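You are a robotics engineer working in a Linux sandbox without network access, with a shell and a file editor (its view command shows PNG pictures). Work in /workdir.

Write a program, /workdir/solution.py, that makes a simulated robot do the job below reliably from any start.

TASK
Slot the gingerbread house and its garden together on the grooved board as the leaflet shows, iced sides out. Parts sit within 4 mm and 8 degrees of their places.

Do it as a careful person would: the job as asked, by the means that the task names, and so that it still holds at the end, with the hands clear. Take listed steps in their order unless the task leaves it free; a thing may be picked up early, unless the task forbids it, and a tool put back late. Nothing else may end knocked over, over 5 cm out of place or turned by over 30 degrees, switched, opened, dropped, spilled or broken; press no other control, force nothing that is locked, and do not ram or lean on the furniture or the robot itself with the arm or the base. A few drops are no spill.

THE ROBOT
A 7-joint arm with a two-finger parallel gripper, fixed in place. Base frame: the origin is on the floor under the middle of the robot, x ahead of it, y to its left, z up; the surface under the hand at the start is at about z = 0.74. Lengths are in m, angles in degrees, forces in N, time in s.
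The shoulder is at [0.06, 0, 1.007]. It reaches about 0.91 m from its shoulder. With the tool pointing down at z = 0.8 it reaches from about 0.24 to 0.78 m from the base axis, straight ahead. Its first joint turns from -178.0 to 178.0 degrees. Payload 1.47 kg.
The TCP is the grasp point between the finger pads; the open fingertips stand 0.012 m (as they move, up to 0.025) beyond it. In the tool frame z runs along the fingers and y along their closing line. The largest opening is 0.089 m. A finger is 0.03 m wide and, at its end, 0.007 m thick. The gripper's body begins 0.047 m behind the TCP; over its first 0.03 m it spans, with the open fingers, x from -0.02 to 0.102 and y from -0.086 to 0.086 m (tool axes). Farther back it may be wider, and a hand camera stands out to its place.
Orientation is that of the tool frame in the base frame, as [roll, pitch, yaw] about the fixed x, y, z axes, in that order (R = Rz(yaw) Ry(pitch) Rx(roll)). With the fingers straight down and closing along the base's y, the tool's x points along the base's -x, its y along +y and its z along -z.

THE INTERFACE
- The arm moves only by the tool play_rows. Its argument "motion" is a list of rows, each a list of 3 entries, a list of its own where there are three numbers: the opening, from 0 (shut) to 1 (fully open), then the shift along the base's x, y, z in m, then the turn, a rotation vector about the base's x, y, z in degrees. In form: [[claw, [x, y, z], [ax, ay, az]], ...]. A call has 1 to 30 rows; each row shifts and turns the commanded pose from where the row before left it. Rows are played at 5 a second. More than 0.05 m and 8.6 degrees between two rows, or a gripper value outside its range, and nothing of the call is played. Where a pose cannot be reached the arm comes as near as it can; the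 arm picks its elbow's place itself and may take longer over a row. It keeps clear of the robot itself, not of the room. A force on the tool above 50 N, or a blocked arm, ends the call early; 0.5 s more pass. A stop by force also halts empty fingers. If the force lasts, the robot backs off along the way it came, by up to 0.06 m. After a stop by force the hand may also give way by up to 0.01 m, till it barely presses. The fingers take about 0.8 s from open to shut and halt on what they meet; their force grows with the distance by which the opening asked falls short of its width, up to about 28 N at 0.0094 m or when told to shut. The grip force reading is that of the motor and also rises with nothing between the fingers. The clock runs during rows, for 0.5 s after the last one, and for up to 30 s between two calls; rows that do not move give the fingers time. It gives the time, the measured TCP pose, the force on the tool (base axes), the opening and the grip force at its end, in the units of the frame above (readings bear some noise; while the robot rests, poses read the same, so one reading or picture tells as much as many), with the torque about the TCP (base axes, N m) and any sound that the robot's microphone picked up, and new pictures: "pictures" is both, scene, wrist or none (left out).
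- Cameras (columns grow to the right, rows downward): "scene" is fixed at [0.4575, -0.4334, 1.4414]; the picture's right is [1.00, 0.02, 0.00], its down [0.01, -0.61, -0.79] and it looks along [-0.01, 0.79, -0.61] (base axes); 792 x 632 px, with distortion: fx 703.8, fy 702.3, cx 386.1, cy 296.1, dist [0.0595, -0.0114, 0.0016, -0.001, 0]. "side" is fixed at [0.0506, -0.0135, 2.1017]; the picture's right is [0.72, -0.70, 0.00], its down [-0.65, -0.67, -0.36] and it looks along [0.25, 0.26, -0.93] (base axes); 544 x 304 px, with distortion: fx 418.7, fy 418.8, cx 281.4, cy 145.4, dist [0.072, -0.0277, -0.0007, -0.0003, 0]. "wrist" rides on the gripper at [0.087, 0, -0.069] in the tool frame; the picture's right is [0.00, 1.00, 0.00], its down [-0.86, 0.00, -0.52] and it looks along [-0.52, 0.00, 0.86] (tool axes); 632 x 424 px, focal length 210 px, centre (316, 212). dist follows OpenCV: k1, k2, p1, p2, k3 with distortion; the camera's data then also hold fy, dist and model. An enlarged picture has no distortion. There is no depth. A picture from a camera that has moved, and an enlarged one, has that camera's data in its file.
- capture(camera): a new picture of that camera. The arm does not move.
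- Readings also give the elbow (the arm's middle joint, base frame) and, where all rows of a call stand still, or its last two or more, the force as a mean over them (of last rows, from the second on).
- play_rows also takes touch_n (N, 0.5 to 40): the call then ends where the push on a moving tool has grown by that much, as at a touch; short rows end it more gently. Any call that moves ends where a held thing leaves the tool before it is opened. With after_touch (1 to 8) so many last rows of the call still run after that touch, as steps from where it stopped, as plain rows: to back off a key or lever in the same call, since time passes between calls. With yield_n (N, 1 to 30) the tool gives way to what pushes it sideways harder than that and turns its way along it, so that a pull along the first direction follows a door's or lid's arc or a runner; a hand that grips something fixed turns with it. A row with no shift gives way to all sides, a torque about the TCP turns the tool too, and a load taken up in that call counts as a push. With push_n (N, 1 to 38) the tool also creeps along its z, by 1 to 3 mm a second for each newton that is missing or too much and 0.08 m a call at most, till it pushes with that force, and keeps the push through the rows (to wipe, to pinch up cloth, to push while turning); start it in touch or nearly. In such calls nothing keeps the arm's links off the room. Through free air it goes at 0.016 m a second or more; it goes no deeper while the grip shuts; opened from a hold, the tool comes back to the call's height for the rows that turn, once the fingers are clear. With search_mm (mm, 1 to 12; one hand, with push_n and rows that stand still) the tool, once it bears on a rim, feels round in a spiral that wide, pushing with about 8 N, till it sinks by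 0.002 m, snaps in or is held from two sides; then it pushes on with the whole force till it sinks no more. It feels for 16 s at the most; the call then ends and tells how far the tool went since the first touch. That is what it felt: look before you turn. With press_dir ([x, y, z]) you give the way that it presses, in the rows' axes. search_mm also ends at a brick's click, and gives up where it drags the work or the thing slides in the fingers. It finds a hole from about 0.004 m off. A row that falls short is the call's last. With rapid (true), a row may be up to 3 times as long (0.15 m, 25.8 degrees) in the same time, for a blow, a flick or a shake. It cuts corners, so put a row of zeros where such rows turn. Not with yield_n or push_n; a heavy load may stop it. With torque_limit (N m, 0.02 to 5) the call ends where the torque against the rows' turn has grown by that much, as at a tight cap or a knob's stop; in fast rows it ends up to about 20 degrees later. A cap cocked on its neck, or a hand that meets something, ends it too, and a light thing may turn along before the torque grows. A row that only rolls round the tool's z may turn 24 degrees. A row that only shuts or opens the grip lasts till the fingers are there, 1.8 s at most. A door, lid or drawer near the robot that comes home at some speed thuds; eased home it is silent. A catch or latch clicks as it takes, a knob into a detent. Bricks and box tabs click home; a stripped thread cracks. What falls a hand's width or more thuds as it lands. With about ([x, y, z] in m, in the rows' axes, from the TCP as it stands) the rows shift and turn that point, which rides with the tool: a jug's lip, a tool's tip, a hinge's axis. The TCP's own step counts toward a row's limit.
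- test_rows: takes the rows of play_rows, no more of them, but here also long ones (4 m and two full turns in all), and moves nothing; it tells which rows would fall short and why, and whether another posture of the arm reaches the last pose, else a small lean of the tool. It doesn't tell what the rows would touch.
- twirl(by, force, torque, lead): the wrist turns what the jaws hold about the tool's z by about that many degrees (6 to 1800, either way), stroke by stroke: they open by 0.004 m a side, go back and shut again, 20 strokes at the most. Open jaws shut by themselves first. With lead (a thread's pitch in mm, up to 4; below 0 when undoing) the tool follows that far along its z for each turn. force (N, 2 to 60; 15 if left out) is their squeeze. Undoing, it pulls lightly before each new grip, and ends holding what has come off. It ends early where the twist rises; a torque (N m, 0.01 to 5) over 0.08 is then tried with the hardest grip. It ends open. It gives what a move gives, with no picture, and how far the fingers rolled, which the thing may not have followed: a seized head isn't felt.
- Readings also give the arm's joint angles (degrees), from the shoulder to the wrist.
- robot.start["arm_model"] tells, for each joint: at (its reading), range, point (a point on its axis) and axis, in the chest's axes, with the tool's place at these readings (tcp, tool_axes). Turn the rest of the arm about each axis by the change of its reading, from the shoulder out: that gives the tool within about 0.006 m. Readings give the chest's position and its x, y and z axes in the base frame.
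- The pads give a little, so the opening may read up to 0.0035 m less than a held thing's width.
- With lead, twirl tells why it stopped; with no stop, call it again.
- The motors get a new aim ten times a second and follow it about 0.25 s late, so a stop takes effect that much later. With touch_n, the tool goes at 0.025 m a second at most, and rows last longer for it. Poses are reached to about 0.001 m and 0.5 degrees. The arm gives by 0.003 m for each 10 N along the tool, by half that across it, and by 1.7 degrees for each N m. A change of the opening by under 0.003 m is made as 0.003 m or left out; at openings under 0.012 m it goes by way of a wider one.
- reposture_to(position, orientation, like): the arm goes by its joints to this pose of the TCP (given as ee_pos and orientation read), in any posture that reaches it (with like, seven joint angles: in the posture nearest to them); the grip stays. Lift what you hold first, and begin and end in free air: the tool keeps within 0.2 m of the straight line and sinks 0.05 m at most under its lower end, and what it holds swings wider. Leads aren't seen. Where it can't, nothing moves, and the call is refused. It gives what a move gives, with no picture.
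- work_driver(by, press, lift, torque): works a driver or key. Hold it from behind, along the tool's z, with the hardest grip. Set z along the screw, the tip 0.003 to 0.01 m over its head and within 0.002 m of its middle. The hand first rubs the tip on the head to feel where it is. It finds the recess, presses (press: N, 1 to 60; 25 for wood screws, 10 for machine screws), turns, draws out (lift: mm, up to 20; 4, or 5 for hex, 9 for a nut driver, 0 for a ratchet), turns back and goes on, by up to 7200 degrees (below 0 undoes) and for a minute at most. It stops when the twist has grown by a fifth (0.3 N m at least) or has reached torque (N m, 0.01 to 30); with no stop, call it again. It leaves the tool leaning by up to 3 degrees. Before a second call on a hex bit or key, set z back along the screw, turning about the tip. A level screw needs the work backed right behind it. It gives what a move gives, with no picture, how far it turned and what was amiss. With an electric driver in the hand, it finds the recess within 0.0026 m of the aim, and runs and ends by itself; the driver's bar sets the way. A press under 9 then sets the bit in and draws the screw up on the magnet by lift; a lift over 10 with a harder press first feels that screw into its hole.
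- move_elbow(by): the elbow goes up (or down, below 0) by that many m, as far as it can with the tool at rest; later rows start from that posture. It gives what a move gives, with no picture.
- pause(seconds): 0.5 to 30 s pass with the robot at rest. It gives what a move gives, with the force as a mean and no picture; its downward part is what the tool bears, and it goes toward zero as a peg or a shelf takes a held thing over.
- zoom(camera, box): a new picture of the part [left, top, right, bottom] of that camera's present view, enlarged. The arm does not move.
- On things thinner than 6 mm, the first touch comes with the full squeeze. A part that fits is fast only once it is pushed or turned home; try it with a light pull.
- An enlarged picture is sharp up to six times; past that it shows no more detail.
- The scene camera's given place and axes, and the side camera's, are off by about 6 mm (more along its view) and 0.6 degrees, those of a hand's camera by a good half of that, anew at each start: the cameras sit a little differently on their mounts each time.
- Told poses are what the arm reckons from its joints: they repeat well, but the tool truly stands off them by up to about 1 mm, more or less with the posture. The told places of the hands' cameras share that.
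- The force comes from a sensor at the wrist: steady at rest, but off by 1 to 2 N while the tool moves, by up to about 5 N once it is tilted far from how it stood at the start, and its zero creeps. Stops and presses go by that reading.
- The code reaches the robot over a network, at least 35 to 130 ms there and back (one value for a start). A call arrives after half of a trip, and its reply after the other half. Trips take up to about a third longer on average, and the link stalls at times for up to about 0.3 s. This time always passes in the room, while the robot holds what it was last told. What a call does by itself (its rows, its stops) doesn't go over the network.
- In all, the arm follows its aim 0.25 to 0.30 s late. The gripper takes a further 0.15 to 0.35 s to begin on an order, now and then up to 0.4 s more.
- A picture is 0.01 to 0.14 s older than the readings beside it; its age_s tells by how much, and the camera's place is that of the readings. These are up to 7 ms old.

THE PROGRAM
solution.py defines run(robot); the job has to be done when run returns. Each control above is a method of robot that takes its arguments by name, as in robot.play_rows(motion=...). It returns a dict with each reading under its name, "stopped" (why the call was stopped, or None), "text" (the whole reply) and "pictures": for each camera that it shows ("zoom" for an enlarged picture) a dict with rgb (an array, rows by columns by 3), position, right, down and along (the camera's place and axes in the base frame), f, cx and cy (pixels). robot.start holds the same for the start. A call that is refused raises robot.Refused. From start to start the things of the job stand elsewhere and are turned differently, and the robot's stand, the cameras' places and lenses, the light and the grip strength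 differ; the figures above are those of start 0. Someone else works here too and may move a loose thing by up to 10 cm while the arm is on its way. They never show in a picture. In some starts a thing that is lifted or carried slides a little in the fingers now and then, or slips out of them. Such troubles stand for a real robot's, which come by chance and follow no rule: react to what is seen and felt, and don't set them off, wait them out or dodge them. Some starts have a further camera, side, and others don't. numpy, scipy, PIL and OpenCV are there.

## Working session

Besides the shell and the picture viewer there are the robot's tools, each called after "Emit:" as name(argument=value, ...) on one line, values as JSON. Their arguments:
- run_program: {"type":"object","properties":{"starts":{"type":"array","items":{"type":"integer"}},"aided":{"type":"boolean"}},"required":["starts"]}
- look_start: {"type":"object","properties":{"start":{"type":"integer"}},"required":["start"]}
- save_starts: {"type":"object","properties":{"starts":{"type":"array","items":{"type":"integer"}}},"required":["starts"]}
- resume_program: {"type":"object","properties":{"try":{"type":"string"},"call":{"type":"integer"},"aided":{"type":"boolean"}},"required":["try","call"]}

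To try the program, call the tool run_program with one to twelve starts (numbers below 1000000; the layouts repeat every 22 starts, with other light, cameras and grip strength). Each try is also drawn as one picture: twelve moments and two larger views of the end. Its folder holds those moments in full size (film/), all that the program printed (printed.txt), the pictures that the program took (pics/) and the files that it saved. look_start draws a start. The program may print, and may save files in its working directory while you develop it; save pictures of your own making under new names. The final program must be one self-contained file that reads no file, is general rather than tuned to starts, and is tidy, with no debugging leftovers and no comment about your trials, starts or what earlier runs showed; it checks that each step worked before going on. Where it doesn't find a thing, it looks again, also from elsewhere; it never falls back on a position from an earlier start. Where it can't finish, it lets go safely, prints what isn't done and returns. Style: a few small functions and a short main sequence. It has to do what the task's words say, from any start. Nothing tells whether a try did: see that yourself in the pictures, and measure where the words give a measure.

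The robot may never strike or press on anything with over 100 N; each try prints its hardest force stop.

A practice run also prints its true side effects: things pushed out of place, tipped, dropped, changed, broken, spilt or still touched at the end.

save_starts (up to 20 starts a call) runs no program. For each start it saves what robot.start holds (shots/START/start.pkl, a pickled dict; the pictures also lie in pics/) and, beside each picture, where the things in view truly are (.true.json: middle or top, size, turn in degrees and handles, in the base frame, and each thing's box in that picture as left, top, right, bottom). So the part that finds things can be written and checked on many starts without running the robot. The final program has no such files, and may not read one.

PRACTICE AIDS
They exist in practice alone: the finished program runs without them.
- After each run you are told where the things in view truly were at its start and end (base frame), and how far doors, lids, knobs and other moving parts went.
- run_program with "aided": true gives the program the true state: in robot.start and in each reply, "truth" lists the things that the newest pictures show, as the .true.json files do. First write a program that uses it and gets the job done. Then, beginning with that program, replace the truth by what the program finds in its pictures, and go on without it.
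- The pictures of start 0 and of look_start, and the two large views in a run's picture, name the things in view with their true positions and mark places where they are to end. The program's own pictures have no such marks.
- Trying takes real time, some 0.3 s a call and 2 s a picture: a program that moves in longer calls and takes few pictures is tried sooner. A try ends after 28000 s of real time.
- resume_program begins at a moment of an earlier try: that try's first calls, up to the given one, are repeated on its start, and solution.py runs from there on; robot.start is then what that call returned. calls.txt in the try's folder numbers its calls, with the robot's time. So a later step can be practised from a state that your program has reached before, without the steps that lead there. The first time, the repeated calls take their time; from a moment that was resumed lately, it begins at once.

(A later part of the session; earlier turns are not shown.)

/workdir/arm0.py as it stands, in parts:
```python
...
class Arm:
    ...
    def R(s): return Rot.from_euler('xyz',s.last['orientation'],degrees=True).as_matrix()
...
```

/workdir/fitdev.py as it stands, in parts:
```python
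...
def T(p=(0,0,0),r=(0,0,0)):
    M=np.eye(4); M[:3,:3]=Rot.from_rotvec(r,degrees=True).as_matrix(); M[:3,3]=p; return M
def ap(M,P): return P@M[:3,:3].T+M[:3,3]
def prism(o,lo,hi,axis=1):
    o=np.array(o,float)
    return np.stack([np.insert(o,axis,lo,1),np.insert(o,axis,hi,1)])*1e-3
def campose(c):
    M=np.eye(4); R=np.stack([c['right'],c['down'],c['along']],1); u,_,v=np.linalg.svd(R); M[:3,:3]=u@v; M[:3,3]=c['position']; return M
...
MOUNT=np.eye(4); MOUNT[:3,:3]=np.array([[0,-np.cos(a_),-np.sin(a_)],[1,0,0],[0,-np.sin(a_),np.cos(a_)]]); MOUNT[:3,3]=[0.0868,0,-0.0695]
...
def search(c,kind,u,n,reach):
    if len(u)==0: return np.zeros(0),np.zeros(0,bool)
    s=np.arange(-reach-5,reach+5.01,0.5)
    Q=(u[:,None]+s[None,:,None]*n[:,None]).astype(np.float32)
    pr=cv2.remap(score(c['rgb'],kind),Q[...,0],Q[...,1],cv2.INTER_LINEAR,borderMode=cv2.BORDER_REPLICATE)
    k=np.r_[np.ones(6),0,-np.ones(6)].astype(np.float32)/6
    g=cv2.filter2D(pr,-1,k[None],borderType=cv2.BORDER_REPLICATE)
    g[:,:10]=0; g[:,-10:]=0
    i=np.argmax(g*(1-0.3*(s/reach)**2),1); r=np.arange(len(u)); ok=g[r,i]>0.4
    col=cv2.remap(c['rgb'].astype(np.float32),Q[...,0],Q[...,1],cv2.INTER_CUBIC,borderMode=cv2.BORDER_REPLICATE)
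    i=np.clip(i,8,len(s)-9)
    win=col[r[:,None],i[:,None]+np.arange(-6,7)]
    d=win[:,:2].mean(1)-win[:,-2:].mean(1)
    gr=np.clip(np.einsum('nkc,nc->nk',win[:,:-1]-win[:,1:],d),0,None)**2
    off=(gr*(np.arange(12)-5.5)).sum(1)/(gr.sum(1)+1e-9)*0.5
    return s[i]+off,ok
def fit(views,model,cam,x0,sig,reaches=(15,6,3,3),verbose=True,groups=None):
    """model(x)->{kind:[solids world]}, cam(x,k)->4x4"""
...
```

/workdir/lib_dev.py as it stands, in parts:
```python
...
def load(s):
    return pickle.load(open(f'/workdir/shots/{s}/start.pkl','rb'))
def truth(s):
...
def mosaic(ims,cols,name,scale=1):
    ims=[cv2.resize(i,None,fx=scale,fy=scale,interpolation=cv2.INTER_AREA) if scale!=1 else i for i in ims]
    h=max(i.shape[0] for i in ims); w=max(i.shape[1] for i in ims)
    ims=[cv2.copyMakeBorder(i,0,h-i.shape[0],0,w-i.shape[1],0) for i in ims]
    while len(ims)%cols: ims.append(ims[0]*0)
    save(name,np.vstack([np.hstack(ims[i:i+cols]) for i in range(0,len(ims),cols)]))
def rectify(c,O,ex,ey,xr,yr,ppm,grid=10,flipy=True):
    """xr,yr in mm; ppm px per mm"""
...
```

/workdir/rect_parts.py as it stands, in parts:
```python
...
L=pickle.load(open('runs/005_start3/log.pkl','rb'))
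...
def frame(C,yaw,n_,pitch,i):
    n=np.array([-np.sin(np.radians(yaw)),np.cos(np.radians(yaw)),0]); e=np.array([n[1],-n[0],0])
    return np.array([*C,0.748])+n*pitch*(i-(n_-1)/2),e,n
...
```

View /workdir/pics/a.png

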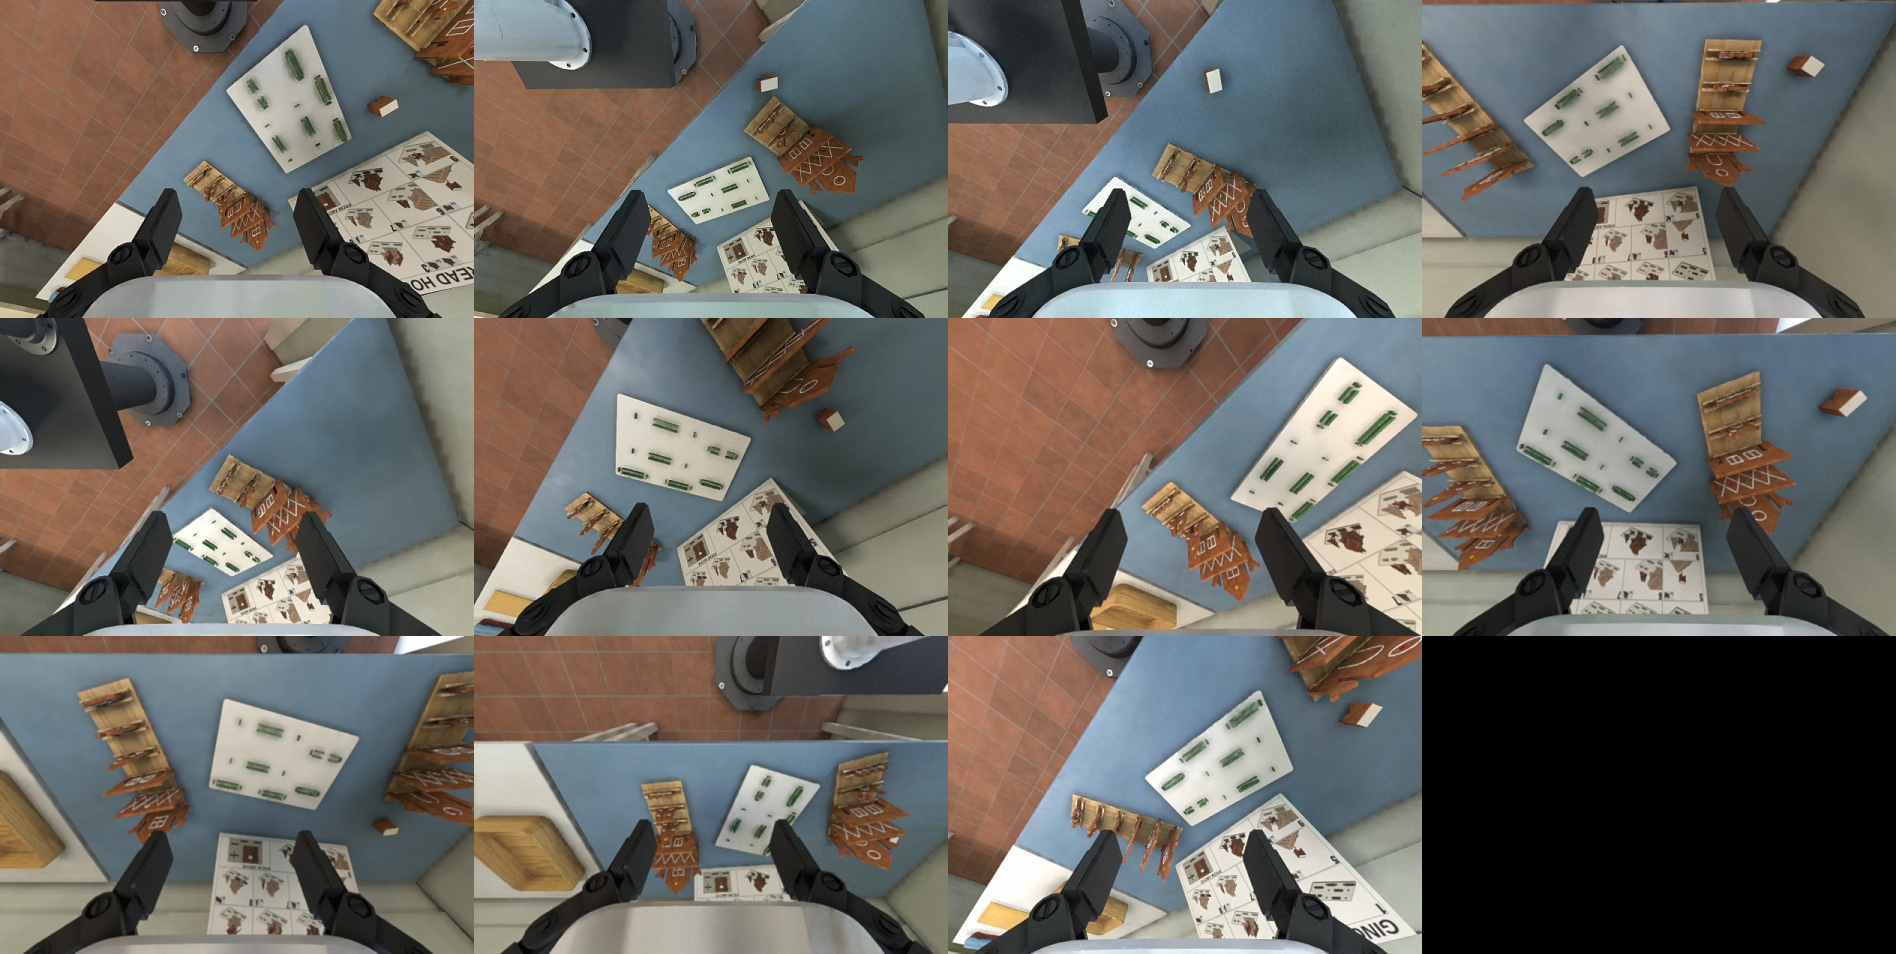

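```bash
cd /workdir; python3 - <<'EOF'
from fitdev import *
for s in range(11):
    d=load(s); c=d['pictures']['wrist']; R=Rot.from_euler('xyz',d['orientation'],degrees=True).as_matrix()
    C=campose(c)
    print(s,np.round(R.T@(c['position']-d['ee_pos'])*1e3,1),np.round(Rot.from_matrix(MOUNT[:3,:3].T@R.T@C[:3,:3]).as_rotvec(degrees=True),1),c['f'],c['cx'],c['cy'],[k for k in c if k not in('rgb','position','right','down','along','f','cx','cy')], d['pictures']['scene'].get('model'),d['pictures']['scene'].get('dist'),d['pictures']['side'].get('model'))
from rect_parts import L
def chim(x):
    B=T(x[:3]*1e-3,(0,0,x[3])); w,t,h,nw,nh,cw,ct,ch=x[4:]
    return {'brown':[ap(B,prism([(-w,0),(-nw,0),(0,nh),(nw,0),(w,0),(w,h),(-w,h)],-t,t,1))]}
V=[L[15],L[16]]
x,_,_=fit(V,chim,lambda x,k:V[k]['C'],[358,394,740,-114,18,12,43,15,15,17,11,44],[2,2,.3,2,1,1,1,3,3,1,1,1],reaches=(15,8,4,3))
print(np.round(x,1))
B=T(x[:3]*1e-3,(0,0,x[3]))
ims=[rectify(L[15],ap(B,np.array([0,0.012,0])),B[:3,0],[0,0,1],(-25,25),(-5,50),9,5),rectify(L[15],ap(B,np.array([0,0,0.0435])),B[:3,0],B[:3,1],(-25,25),(-25,30),9,5)]
# leaflet
for s in (5,10,3,7):
    t=[t for t in truth(s) if t['name']=='leaflet'][0]; B=T([*t['centre'][:2],0.74],(0,0,t['yaw']))
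    c=load(s)['pictures']['scene']
    up=B[:3,:3]@[0,np.cos(np.radians(63)),np.sin(np.radians(63))]
    ims.append(rectify(c,ap(B,np.array([0,-0.0965,0])),B[:3,0],up,(-230,230),(-30,330),1.3,50))
mosaic(ims,3,'a')
EOF
```

```text
0 [ 87.7  -0.1 -69.6] [-0.   0.1 -0. ] 209.9 316.0 212.0 ['age_s'] radial [ 0.0595 -0.0114  0.0016 -0.001   0.    ] radial
1 [ 88.2  -0.5 -69.6] [0.1 0.  0. ] 209.9 316.0 212.0 ['age_s'] radial [ 0.0595 -0.0114  0.0016 -0.001   0.    ] radial
2 [ 86.2   1.  -69.7] [ 0.  -0.  -0.1] 209.9 316.0 212.0 ['age_s'] radial [ 0.0595 -0.0114  0.0016 -0.001   0.    ] radial
3 [ 85.6  -1.4 -69.9] [0. 0. 0.] 209.9 316.0 212.0 ['age_s'] radial [ 0.0595 -0.0114  0.0016 -0.001   0.    ] radial
4 [ 87.8   0.5 -69.4] [-0.  -0.1  0. ] 209.9 316.0 212.0 ['age_s'] radial [ 0.0595 -0.0114  0.0016 -0.001   0.    ] radial
5 [ 88.3   0.6 -69.7] [0. 0. 0.] 209.9 316.0 212.0 ['age_s'] radial [ 0.0595 -0.0114  0.0016 -0.001   0.    ] radial
6 [ 86.   -0.5 -70. ] [0.1 0.1 0. ] 209.9 316.0 212.0 ['age_s'] radial [ 0.0595 -0.0114  0.0016 -0.001   0.    ] radial
7 [ 87.9  -0.  -69.6] [ 0. -0.  0.] 209.9 316.0 212.0 ['age_s'] radial [ 0.0595 -0.0114  0.0016 -0.001   0.    ] radial
8 [ 88.    1.2 -69.7] [-0.   0.   0.1] 209.9 316.0 212.0 ['age_s'] radial [ 0.0595 -0.0114  0.0016 -0.001   0.    ] radial
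9 [ 88.    1.1 -69.7] [-0.   0.1  0. ] 209.9 316.0 212.0 ['age_s'] radial [ 0.0595 -0.0114  0.0016 -0.001   0.    ] radial
10 [ 87.2   1.4 -69.8] [-0.   0.  -0.1] 209.9 316.0 212.0 ['age_s'] radial [ 0.0595 -0.0114  0.0016 -0.001   0.    ] radial
0b:45/0.03/0.09 1b:41/-0.02/0.13
[ 357.5  394.4  739.2 -113.7   17.7   11.9   44.2   16.7   16.1   17.
   11.    44. ]
```

View /workdir/pics/a.png

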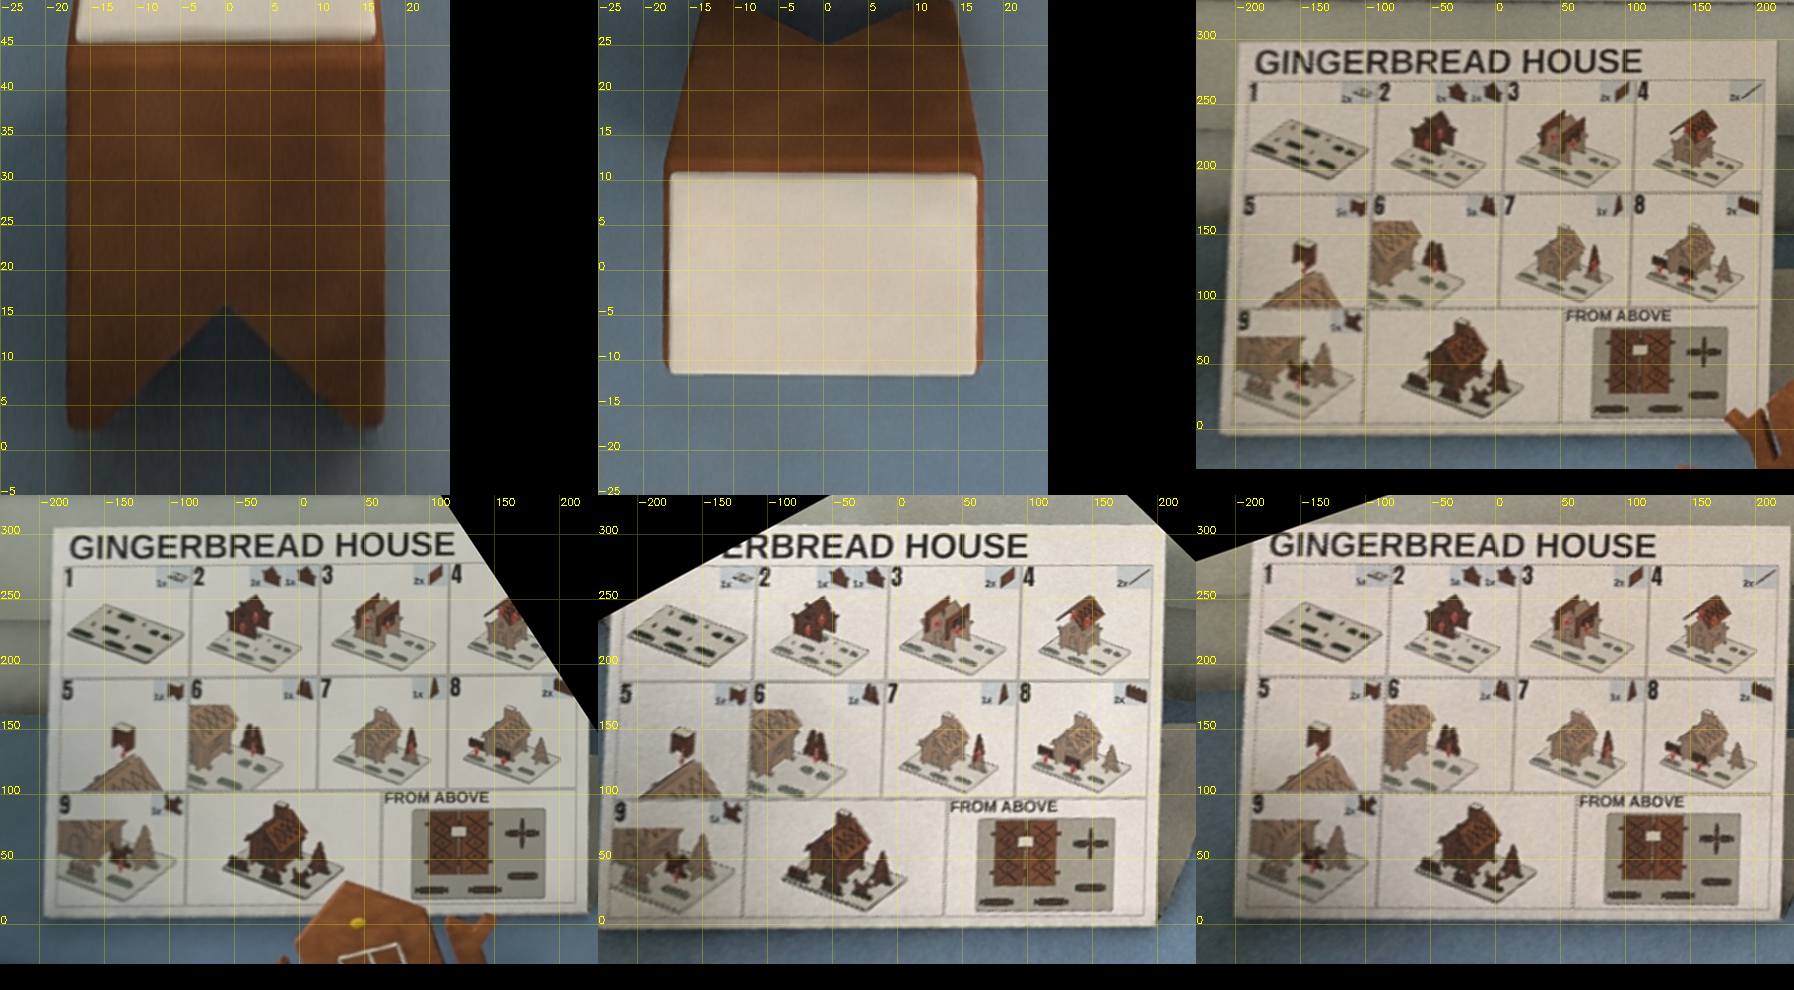

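```bash
mkdir -p /workdir/src; cd /workdir/src; cat > a_model.py <<'EOF'
"""Builds the gingerbread house and its garden on the grooved board, in the leaflet's order.

Lengths are in mm and angles in degrees; poses are 4 x 4 matrices. A part's frame has its origin
in the middle of its foot, x along it, z up and the iced side toward -y.
"""
import itertools
import math

import cv2
import numpy as np
from numpy.linalg import inv, norm
from scipy.optimize import least_squares
from scipy.spatial.transform import Rotation


# ---------------------------------------------------------------- geometry

def pose(x=0, y=0, z=0, rx=0, ry=0, rz=0):
    matrix = np.eye(4)
    matrix[:3, :3] = Rotation.from_euler('xyz', [rx, ry, rz], degrees=True).as_matrix()
    matrix[:3, 3] = x, y, z
    return matrix


def moved(matrix, points):
    return np.asarray(points, float) @ matrix[:3, :3].T + matrix[:3, 3]


def turn_between(a, b):
    return Rotation.from_matrix(b[:3, :3] @ a[:3, :3].T).as_rotvec(degrees=True)


def turned(matrix, turn, pivot):
    """The pose turned by a rotation vector about a point of the base frame."""
    spin = np.eye(4)
    spin[:3, :3] = Rotation.from_rotvec(turn, degrees=True).as_matrix()
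    spin[:3, 3] = pivot - spin[:3, :3] @ pivot
    return spin @ matrix


def apart(a, b):
    return norm(b[:3, 3] - a[:3, 3]), norm(turn_between(a, b))


def line(a, b, step):
    """Poses from a (left out) to b, at most step mm and 7 degrees apart."""
    shift, turn = b[:3, 3] - a[:3, 3], turn_between(a, b)
    count = max(1, math.ceil(max(norm(shift) / step, norm(turn) / min(7, step))))
    return [pose(*shift * t) @ turned(a, turn * t, a[:3, 3]) for t in np.arange(1, count + 1) / count]


def prism(outline, low, high, axis=1):
    outline = np.array(outline, float)
    return np.stack([np.insert(outline, axis, low, 1), np.insert(outline, axis, high, 1)])


def box(x0, x1, y0, y1, z0, z1):
    return prism([(x0, y0), (x1, y0), (x1, y1), (x0, y1)], z0, z1, axis=2)


def mirrored(half):
    return half + [(-x, z) for x, z in half[::-1] if x]


def skin(solid, spacing):
    """Points spread over a prism: along its rims and over its two faces."""
    axis = np.argmax(np.abs(solid[1, 0] - solid[0, 0]))
    flat = np.delete(solid[0], axis, 1)
    rim = [np.linspace(a, b, int(norm(b - a) // spacing) + 1, endpoint=False)
           for a, b in zip(flat, np.roll(flat, -1, 0))]
    grid = itertools.product(*(np.arange(a + spacing / 2, b, spacing) for a, b in zip(flat.min(0), flat.max(0))))
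    inner = [p for p in grid if cv2.pointPolygonTest(flat.astype(np.float32), p, False) > 0]
    return prism(np.vstack(rim + inner), solid[0, 0, axis], solid[1, 0, axis], axis).reshape(-1, 3)


# ---------------------------------------------------------------- the kit

THICK = 7
OUTLINES = {
    'gable': mirrored([(62, 0), (62, 56.5), (76.7, 76), (70.6, 82.2), (62, 73.5), (48.3, 87), (46.2, 84.5),
                       (46.2, 40), (37.8, 40), (37.8, 97.4), (0, 135)]),
    'wall': mirrored([(37.8, 0), (37.8, 41), (46.2, 41), (46.2, 0), (65, 0), (65, 78)]),
    'roof': mirrored([(70, 0), (70, 85)]),
    'short tree': mirrored([(33, 0), (33, 10), (22, 34), (26, 34), (15, 66), (6.2, 66), (4.2, 63), (4.2, 33)]),
    'tall tree': mirrored([(0, 34), (4.2, 34), (4.2, 0), (33, 0), (33, 10), (22, 34), (26, 34), (15, 66), (18, 66),
                           (0, 98)]),
    'fence': mirrored([(32, 0), (32, 30), (24, 38), (16, 30), (8, 38), (0, 30)]),
    'dog': [(-28, 0), (28, 0), (28, 10), (16, 10), (16, 36), (31, 39), (32, 49), (23, 50), (19, 60), (13, 51), (7, 37),
            (-15, 35), (-22, 49), (-28, 46), (-23, 28), (-27, 10)],
    'chimney': mirrored([(0, 14), (14, 0), (18, 0), (18, 42)]),
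}
RACKS = ((275, 56.25, ('fence', 'dog', 'wall', 'roof', 'door gable')),          # length, pitch, contents
         (315, 53.0, ('fence', 'short tree', 'tall tree', 'wall', 'roof', 'window gable')))
GROOVES = ((-45, 67, 63, [(-27, 27)]), (-45, -17, 63, [(-27, 27)]),             # x, y, end stops, rails
           (98, 45, 34, [(-30, -9), (9, 30)]), (100, -50, 29, [(-27, 27)]),
           (-105, -80, 33, [(-27, 27)]), (15, -80, 33, [(-27, 27)]))
HOUSE = pose(-45, 25)
HOOK = (62, 73.5)                       # the notch of a gable in which a roof's lower edge rests
TABLE_Z = 740


class Thing:
    """Prisms by colour, at a pose that rides with a parent."""

    def __init__(self, name, solids, local, parent=None, spacing=6):
        self.name, self.solids, self.local, self.parent = name, solids, local, parent
        self.points = {colour: np.vstack([skin(s, spacing) for s in group]) for colour, group in solids.items()}

    @property
    def pose(self):
        return self.local if self.parent is None else self.parent.pose @ self.local

    @property
    def cloud(self):
        return np.vstack(list(self.points.values()))

    def hand_over(self, parent, at):
        self.parent, self.local = parent, at if parent is None else inv(parent.pose) @ at


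def make_part(name, local, parent=None):
    kind = 'gable' if 'gable' in name else name
    half = 12 if kind == 'chimney' else THICK / 2
    solids = {'brown': [prism(OUTLINES[kind], -half, half)]}
    if kind == 'chimney':
        solids['icing'] = [box(-17, 17, -11, 11, 42, 43.5)]
    part = Thing(name, solids, local, parent)
    part.kind, part.thick = kind, 2 * half
    return part


def make_board():
    def rail(side, gap, height):
        return np.array([(gap, 0), (gap + 4, 0), (gap + 4, height), (gap + 2, height), (gap, height - 2.6)]) * (side, 1)

    rails = []
    for (x, y, stop, spans), side in itertools.product(GROOVES, (1, -1)):
        rails += [prism(rail(side, 4, 8.8) + (y, 0), x + a, x + b, axis=0) for a, b in spans]
        rails.append(prism(rail(side, stop, 7) + (x, 0), y - 6, y + 6))
    plate = mirrored([(145, -100), (150, -95), (150, 95), (145, 100)])
    return Thing('board', {'green': rails, 'white': [prism(plate, -8, 0, axis=2)]}, pose(z=TABLE_Z + 10), spacing=10)


def make_rack(length, pitch, names):
    rack = Thing('rack', {'wood': [box(-55, 55, -length / 2, length / 2, -7, 0)]}, pose(z=TABLE_Z + 8), spacing=10)
    return rack, [make_part(name, pose(y=pitch * (i - (len(names) - 1) / 2)), rack) for i, name in enumerate(names)]


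def make_leaflet():
    sheet = Thing('leaflet', {'white': [box(-210, 210, 0, 2, 0, 300)]}, pose(z=TABLE_Z), spacing=15)
    sheet.solids['white'] = [moved(pose(rx=-28), sheet.solids['white'][0])]
    sheet.points['white'] = moved(pose(rx=-28), sheet.points['white'])
    return sheet


EOF
cat > b_vision.py <<'EOF'
# ---------------------------------------------------------------- vision

LAYERS = ('dark', 'icing', 'brown', 'green', 'wood', 'white')       # each is taken to hide those after it


def ramp(value, low, high):
    return np.clip((value - low) / (high - low), 0, 1)


def colour_maps(rgb):
    """How well each pixel fits each material, from 0 to 1."""
    smooth = cv2.GaussianBlur(rgb, (0, 0), 0.8) + 4
    red, blue = np.log(smooth[..., 0] / smooth[..., 1]), np.log(smooth[..., 2] / smooth[..., 1])
    brown = ramp(red + 0.6 * blue, 0.02, 0.14) * ramp(red, 0.2, 0.35)
    table = ramp(blue - red, 0.04, 0.2) * ramp(blue, -0.12, -0.02)
    white = (1 - table) * ramp(np.hypot(red, blue), 0.34, 0.2) * ramp(smooth[..., 1], 55, 95)
    return {'brown': brown, 'table': table, 'white': white, 'icing': white,
            'green': ramp(-red - blue, 0.2, 0.55) * ramp(-red, 0.05, 0.2),
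            'wood': (1 - brown) * ramp(-blue, 0.12, 0.28) * ramp(red, 0, 0.1)}


class View:
    """A picture, with the camera's pose as told or as the hand and the camera's mount give it."""

    def __init__(self, picture, tool=None, mount=None, fingers=()):
        self.rgb = picture['rgb'].astype(np.float32)
        self.maps = colour_maps(self.rgb)
        self.focal, self.centre = picture['f'], np.array([picture['cx'], picture['cy']]) - 0.5
        self.radial = picture.get('dist', (0, 0))[:2]
        self.size = np.array(self.rgb.shape[1::-1])
        self.tool, self.mount, self.fingers = tool, mount, fingers
        self.told = np.eye(4)
        self.told[:3] = np.stack([picture[key] for key in ('right', 'down', 'along', 'position')], 1) * (1, 1, 1, 1000)

    @property
    def pose(self):
        return self.told if self.mount is None else self.tool @ self.mount.local

    def project(self, frame, points):
        """Pixels of points given in a frame; what lies behind the camera falls far outside."""
        seen = moved(inv(self.pose) @ frame, points)
        flat = seen[..., :2] / np.maximum(seen[..., 2:], 1)
        square = np.minimum((flat ** 2).sum(-1, keepdims=True), 1.5)
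        return flat * (1 + self.radial[0] * square + self.radial[1] * square ** 2) * self.focal + self.centre

    def covered(self):
        """Mask of what the hand hides."""
        mask = np.zeros(self.size[::-1], np.uint8)
        for solid in self.fingers:
            hull = cv2.convexHull(self.project(self.tool, solid.reshape(-1, 3)).clip(-9e3, 9e3).astype(np.int32))
            cv2.fillConvexPoly(mask, hull, 1)
        return mask


def sample(image, pixels, border=cv2.BORDER_REPLICATE):
    pixels = pixels.astype(np.float32)
    return cv2.remap(image, pixels[..., 0], pixels[..., 1], cv2.INTER_LINEAR, borderMode=border)


def contour(view, frame, solid, mask):
    """Paints a prism into the mask. Returns points on its contour and the contour's normals in the picture."""
    corners = view.project(frame, solid)
    if np.abs(corners).max() > 9e3:
        return np.zeros((0, 3)), np.zeros((0, 2))
    count = solid.shape[1]
    i = np.arange(count)
    j = (i + 1) % count
    faces = [corners[0], corners[1, ::-1], *np.stack([corners[0, j], corners[0, i], corners[1, i], corners[1, j]], 1)]
    for face in faces:
        cv2.fillPoly(mask, [np.round(face * 16).astype(np.int32)], 1, shift=4)
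    facing = np.array([cv2.contourArea(face.astype(np.float32), True) > 0 for face in faces])
    sides = facing[2:]
    a, b = np.vstack([np.c_[i, j][sides != facing[0]], np.c_[i, j][sides != facing[1]] + count,
                      np.c_[j, j + count][sides != sides[j]]]).T
    corners, solid = corners.reshape(-1, 2), solid.reshape(-1, 3)
    along = corners[b] - corners[a]
    counts = np.minimum((norm(along, axis=1) + 1) // 5, 200).astype(int)
    edge = np.repeat(np.arange(len(a)), counts)
    t = ((np.arange(len(edge)) - np.repeat(np.cumsum(counts) - counts, counts) + 0.5) / counts[edge])[:, None]
    normals = along[edge, ::-1] * (1, -1) / norm(along[edge], axis=1, keepdims=True)
    return solid[a[edge]] * (1 - t) + solid[b[edge]] * t, normals


def outlines(view, things):
    """Yields (thing, colour, points, pixels, outward normals) where a thing should border on another colour."""
    hidden = view.covered()
    for colour in LAYERS:
        mask = np.zeros_like(hidden)
        found = [(thing, [contour(view, thing.pose, solid, mask) for solid in thing.solids[colour]])
                 for thing in things if colour in thing.solids]
        blocked = cv2.dilate(hidden, np.ones((7, 7), np.uint8))
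        for thing, pieces in found:
            points, normals = (np.vstack(column) for column in zip(*pieces))
            pixels = view.project(thing.pose, points)
            keep = ((pixels > 6) & (pixels < view.size - 7)).all(1)
            if colour == 'brown' and thing.parent is not None and thing.parent.name != 'hand':
                keep &= points[:, 2] > 12                                        # a foot is behind rails
            points, pixels, normals = points[keep], pixels[keep], normals[keep]
            at = lambda image, shift: image[tuple(np.round(pixels + shift * normals).astype(int).T[::-1])].astype(int)
            outward = (at(mask, -2) - at(mask, 2)) * (1 - at(blocked, 0))
            keep = outward != 0
            if keep.any():
                yield thing, colour, points[keep], pixels[keep], (normals * outward[:, None])[keep]
        hidden |= mask


def find_edges(view, colour, pixels, normals, reach):
    """How far along each normal the colour truly ends, and whether it was seen to."""
    steps = np.arange(-reach - 5, reach + 5.1, 0.5)
    probes = pixels[:, None] + steps[:, None] * normals[:, None]
    fall = cv2.filter2D(sample(view.maps[colour], probes), -1, np.sign(np.arange(6., -7, -1))[None] / 6)
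    best = 10 + np.argmax((fall * (1 - 0.3 * (steps / reach) ** 2))[:, 10:-10], 1)
    rows = np.arange(len(pixels))
    window = sample(view.rgb, probes)[rows[:, None], best[:, None] + np.arange(-6, 7)]
    contrast = window[:, :2].mean(1) - window[:, -2:].mean(1)
    slope = np.einsum('nkc,nc->nk', -np.diff(window, axis=1), contrast).clip(0) ** 2
    return steps[best] + slope @ np.arange(-2.75, 3, 0.5) / (slope.sum(1) + 1e-9), fall[rows, best] > 0.35


def fit(views, things, freedom, reaches=(12, 6, 3)):
    """Moves the things in freedom ({thing: likely x, y, z, rx, ry, rz}) till the outlines meet the pictures.

    Returns for each thing the share of its outline that was met."""
    first = {thing: thing.local for thing in freedom}
    scale = np.concatenate([np.array(likely, float) for likely in freedom.values()])
    free = scale > 0
    watched = [thing for thing in things if thing in freedom or thing.parent in freedom]

    def errors(guess, matches):
        steps = np.zeros(len(scale))
        steps[free] = guess * scale[free]
        for thing, step in zip(freedom, steps.reshape(-1, 6)):
            thing.local = first[thing] @ pose(*step)
        return [((view.project(thing.pose, points) - goals) * normals).sum(1)
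                for view, thing, points, goals, normals in matches]

    def costs(guess, matches, softness):
        miss = np.concatenate(errors(guess, matches) + [np.zeros(0)]) / softness
        return np.r_[np.sign(miss) * np.sqrt(np.log1p(miss ** 2)), guess * 1.5]

    guess = np.zeros(free.sum())
    for reach in reaches:
        matches, expected, met = [], dict.fromkeys(things, 0), dict.fromkeys(things, 0)
        for view in views:
            for thing, colour, points, pixels, normals in outlines(view, things):
                if thing in watched:
                    shift, seen = find_edges(view, colour, pixels, normals, reach)
                    goals = pixels + shift[:, None] * normals
                    matches.append((view, thing, points[seen], goals[seen], normals[seen]))
                    expected[thing] += len(points)
        guess = least_squares(costs, guess, args=(matches, max(0.7, reach / 5)), max_nfev=10).x
        for match, miss in zip(matches, errors(guess, matches)):
            met[match[1]] += (np.abs(miss) < 1.5).sum()
    return {thing: met[thing] / max(expected[thing], 15) for thing in watched}


def clues(family):
    """Flat layers {(colour, height): x, y points} of a thing and its riders, with the table all round."""
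    root = family[0]
    layers = {}
    for thing in family:
        for colour, points in thing.points.items():
            points = moved(inv(root.pose) @ thing.pose, points)
            band = np.floor((points[:, 2] - 1) / max(20, np.ptp(points[:, 2]) / 5) if colour != 'brown'
                            else (points[:, 2] - 1) / 20)
            for level in np.unique(band):
                layers.setdefault((colour, level), []).append(points[band == level])
    layers = {key: np.vstack(groups) for key, groups in layers.items() if key[0] != 'brown' or key[1] >= 0}
    low = np.vstack([points for points in layers.values() if points[:, 2].min() < 20])
    low = low[low[:, 2] < 40, :2]
    (x0, y0), (x1, y1) = low.min(0) - 12, low.max(0) + 12
    ring = np.vstack([np.linspace(a, b, 12) for a, b in zip([(x0, y0), (x1, y0), (x1, y1), (x0, y1)],
                                                           [(x1, y0), (x1, y1), (x0, y1), (x0, y0)])])
    found = [(colour, root.pose[2, 3] + points[:, 2].mean(), points[:, :2]) for (colour, _), points in layers.items()]
    return found + [('table', TABLE_Z, ring)]


def search(family, views, centre, radius, cell, taken=()):
    """Tries every place and heading on the table round centre. Returns the best (score, pose)."""
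    layers = clues(family)
    half = int(max(norm(points, axis=1).max() for _, _, points in layers) / cell) + 2
    span = np.arange(-radius - half * cell, radius + half * cell, cell)
    grid = np.dstack(np.meshgrid(centre[0] + span, centre[1] + span))
    clear = [1 - view.covered().astype(np.float32) for view in views]
    evidence = []
    for colour, height, _ in layers:
        pixels = [view.project(pose(z=height), np.insert(grid, 2, 0, 2)) for view in views]
        votes = sum(sample(v.maps[colour] * c, p, cv2.BORDER_CONSTANT) for v, c, p in zip(views, clear, pixels))
        evidence.append(votes / (0.3 + sum(sample(c, p, cv2.BORDER_CONSTANT) for c, p in zip(clear, pixels))))
    allowed = np.ones(grid.shape[:2], bool)
    for place, distance in taken:
        allowed &= norm(grid - place[:2], axis=2) > distance
    best = (0, None)
    for heading in range(0, 360, 5):
        scores = {}
        for (colour, _, points), layer in zip(layers, evidence):
            kernel = np.zeros((2 * half + 1, 2 * half + 1), np.float32)
            cells = np.round(points @ pose(rz=heading)[:2, :2].T / cell).astype(int) + half
            np.add.at(kernel, tuple(cells.T[::-1]), 1 / len(points))
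            scores.setdefault(colour, []).append(cv2.filter2D(layer, -1, kernel, borderType=cv2.BORDER_CONSTANT))
        total = np.prod([np.mean(group, 0) for group in scores.values()], 0).clip(0) ** (1 / len(scores)) * allowed
        at = np.unravel_index(total.argmax(), total.shape)
        if total[at] > best[0]:
            best = (total[at], pose(*grid[at], family[0].pose[2, 3], rz=heading))
    return best


EOF
cd ..; cat > t_search.py <<'EOF'
import sys,time
exec(open('src/a_model.py').read()+open('src/b_vision.py').read())
from lib_dev import load,truth,mosaic
def tp(t): return pose(t['centre'][0]*1e3,t['centre'][1]*1e3,0,rz=t['yaw'])
def err(P,Q,sym=360):
    y=(math.degrees(math.atan2(P[1,0],P[0,0])-math.atan2(Q[1,0],Q[0,0]))+sym/2)%sym-sym/2
    return '%4.0f %4.0f'%(norm(P[:2,3]-Q[:2,3]),y)
for s in map(int,sys.argv[1:]):
    d=load(s); tr=truth(s); t0=time.time()
    views=[View(d['pictures'][k]) for k in ('scene',)]
    g=lambda n:[tp(t) for t in tr if n in t['name']]
    out='%d '%s
    b=make_board(); sc,P=search([b],views,(450,100),750,6); out+='board %.2f %s'%(sc,err(P,g('board')[0]))
    for spec,nm in zip(RACKS,('door','window')):
        r,parts=make_rack(*spec); sc,P=search([r]+parts,views,(450,100),750,6); r.local=P
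        sc2,P2=search([r]+parts,views,(450,100),750,6,[(P[:3,3],150)])
        out+=' | rack %.2f (%.2f) %s'%(sc,sc2,err(parts[-1].pose,g(nm)[0]))
    c=make_part('chimney',pose(z=740)); sc,P=search([c],views,(450,100),750,6); sc2,_=search([c],views,(450,100),750,6,[(P[:3,3],60)]); out+=' | chim %.2f (%.2f) %s'%(sc,sc2,err(P,g('chimney')[0],180))
    l=make_leaflet(); sc,P=search([l],views,(450,100),750,10); out+=' | leaf %.2f %s'%(sc,err(P@pose(y=96.5),g('leaflet')[0]) if g('leaflet') else np.round([*P[:2,3],math.degrees(math.atan2(P[1,0],P[0,0]))]))
    print(out,'%.1fs'%(time.time()-t0),flush=True)
EOF
python3 t_search.py 0 1 2 3 4 5 6 7 8 9 10
```

```text
0 board 0.48   22    3 | rack 0.50 (0.43)  672  -19 | rack 0.49 (0.40)   13    0 | chim 0.53 (0.35)   20   -9 | leaf 0.59 [730. 400.  35.] 20.1s
1 board 0.37   12    3 | rack 0.48 (0.43)  641  -25 | rack 0.49 (0.44)   22   -3 | chim 0.50 (0.40)   17   17 | leaf 0.57 [790. 380. -30.] 20.4s
2 board 0.46   21   -1 | rack 0.50 (0.48)  550    3 | rack 0.48 (0.45)   20    4 | chim 0.53 (0.38)   29   88 | leaf 0.60 [580. 540. -65.] 21.6s
3 board 0.48   17    0 | rack 0.57 (0.50)    9   -4 | rack 0.51 (0.51)    9    1 | chim 0.50 (0.42)   17    9 | leaf 0.59  176  -24 21.0s
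4 board 0.48   19    3 | rack 0.51 (0.48)   21   -0 | rack 0.47 (0.42)   15   -2 | chim 0.52 (0.38)   21    1 | leaf 0.64 [360. 520.  45.] 20.4s
5 board 0.42    6   -2 | rack 0.52 (0.49)   17   -2 | rack 0.49 (0.40)    4    1 | chim 0.42 (0.40)   19  -31 | leaf 0.61  306  -67 20.5s
6 board 0.43   13    0 | rack 0.47 (0.46)  589    6 | rack 0.52 (0.42)   11    2 | chim 0.47 (0.32)   19   33 | leaf 0.63 [640. 480. -30.] 20.5s
7 board 0.43    6   -1 | rack 0.49 (0.43)  685  -19 | rack 0.48 (0.39)   11   -2 | chim 0.56 (0.33)    9   -0 | leaf 0.61  258  -38 21.1s
8 board 0.37    6   -1 | rack 0.54 (0.47)    2   -1 | rack 0.52 (0.43)   28    3 | chim 0.39 (0.34)    4    4 | leaf 0.59 [ 720. -350.  -85.] 21.4s
9 board 0.45    1    2 | rack 0.50 (0.49)   17    4 | rack 0.51 (0.43)   16    4 | chim 0.47 (0.33)   13   51 | leaf 0.60 [ 770. -280.  -65.] 21.5s
10 board 0.44   13   -2 | rack 0.47 (0.45)   21   -1 | rack 0.46 (0.41)   18   -1 | chim 0.55 (0.42)   26   15 | leaf 0.60  197  -17 21.5s
```

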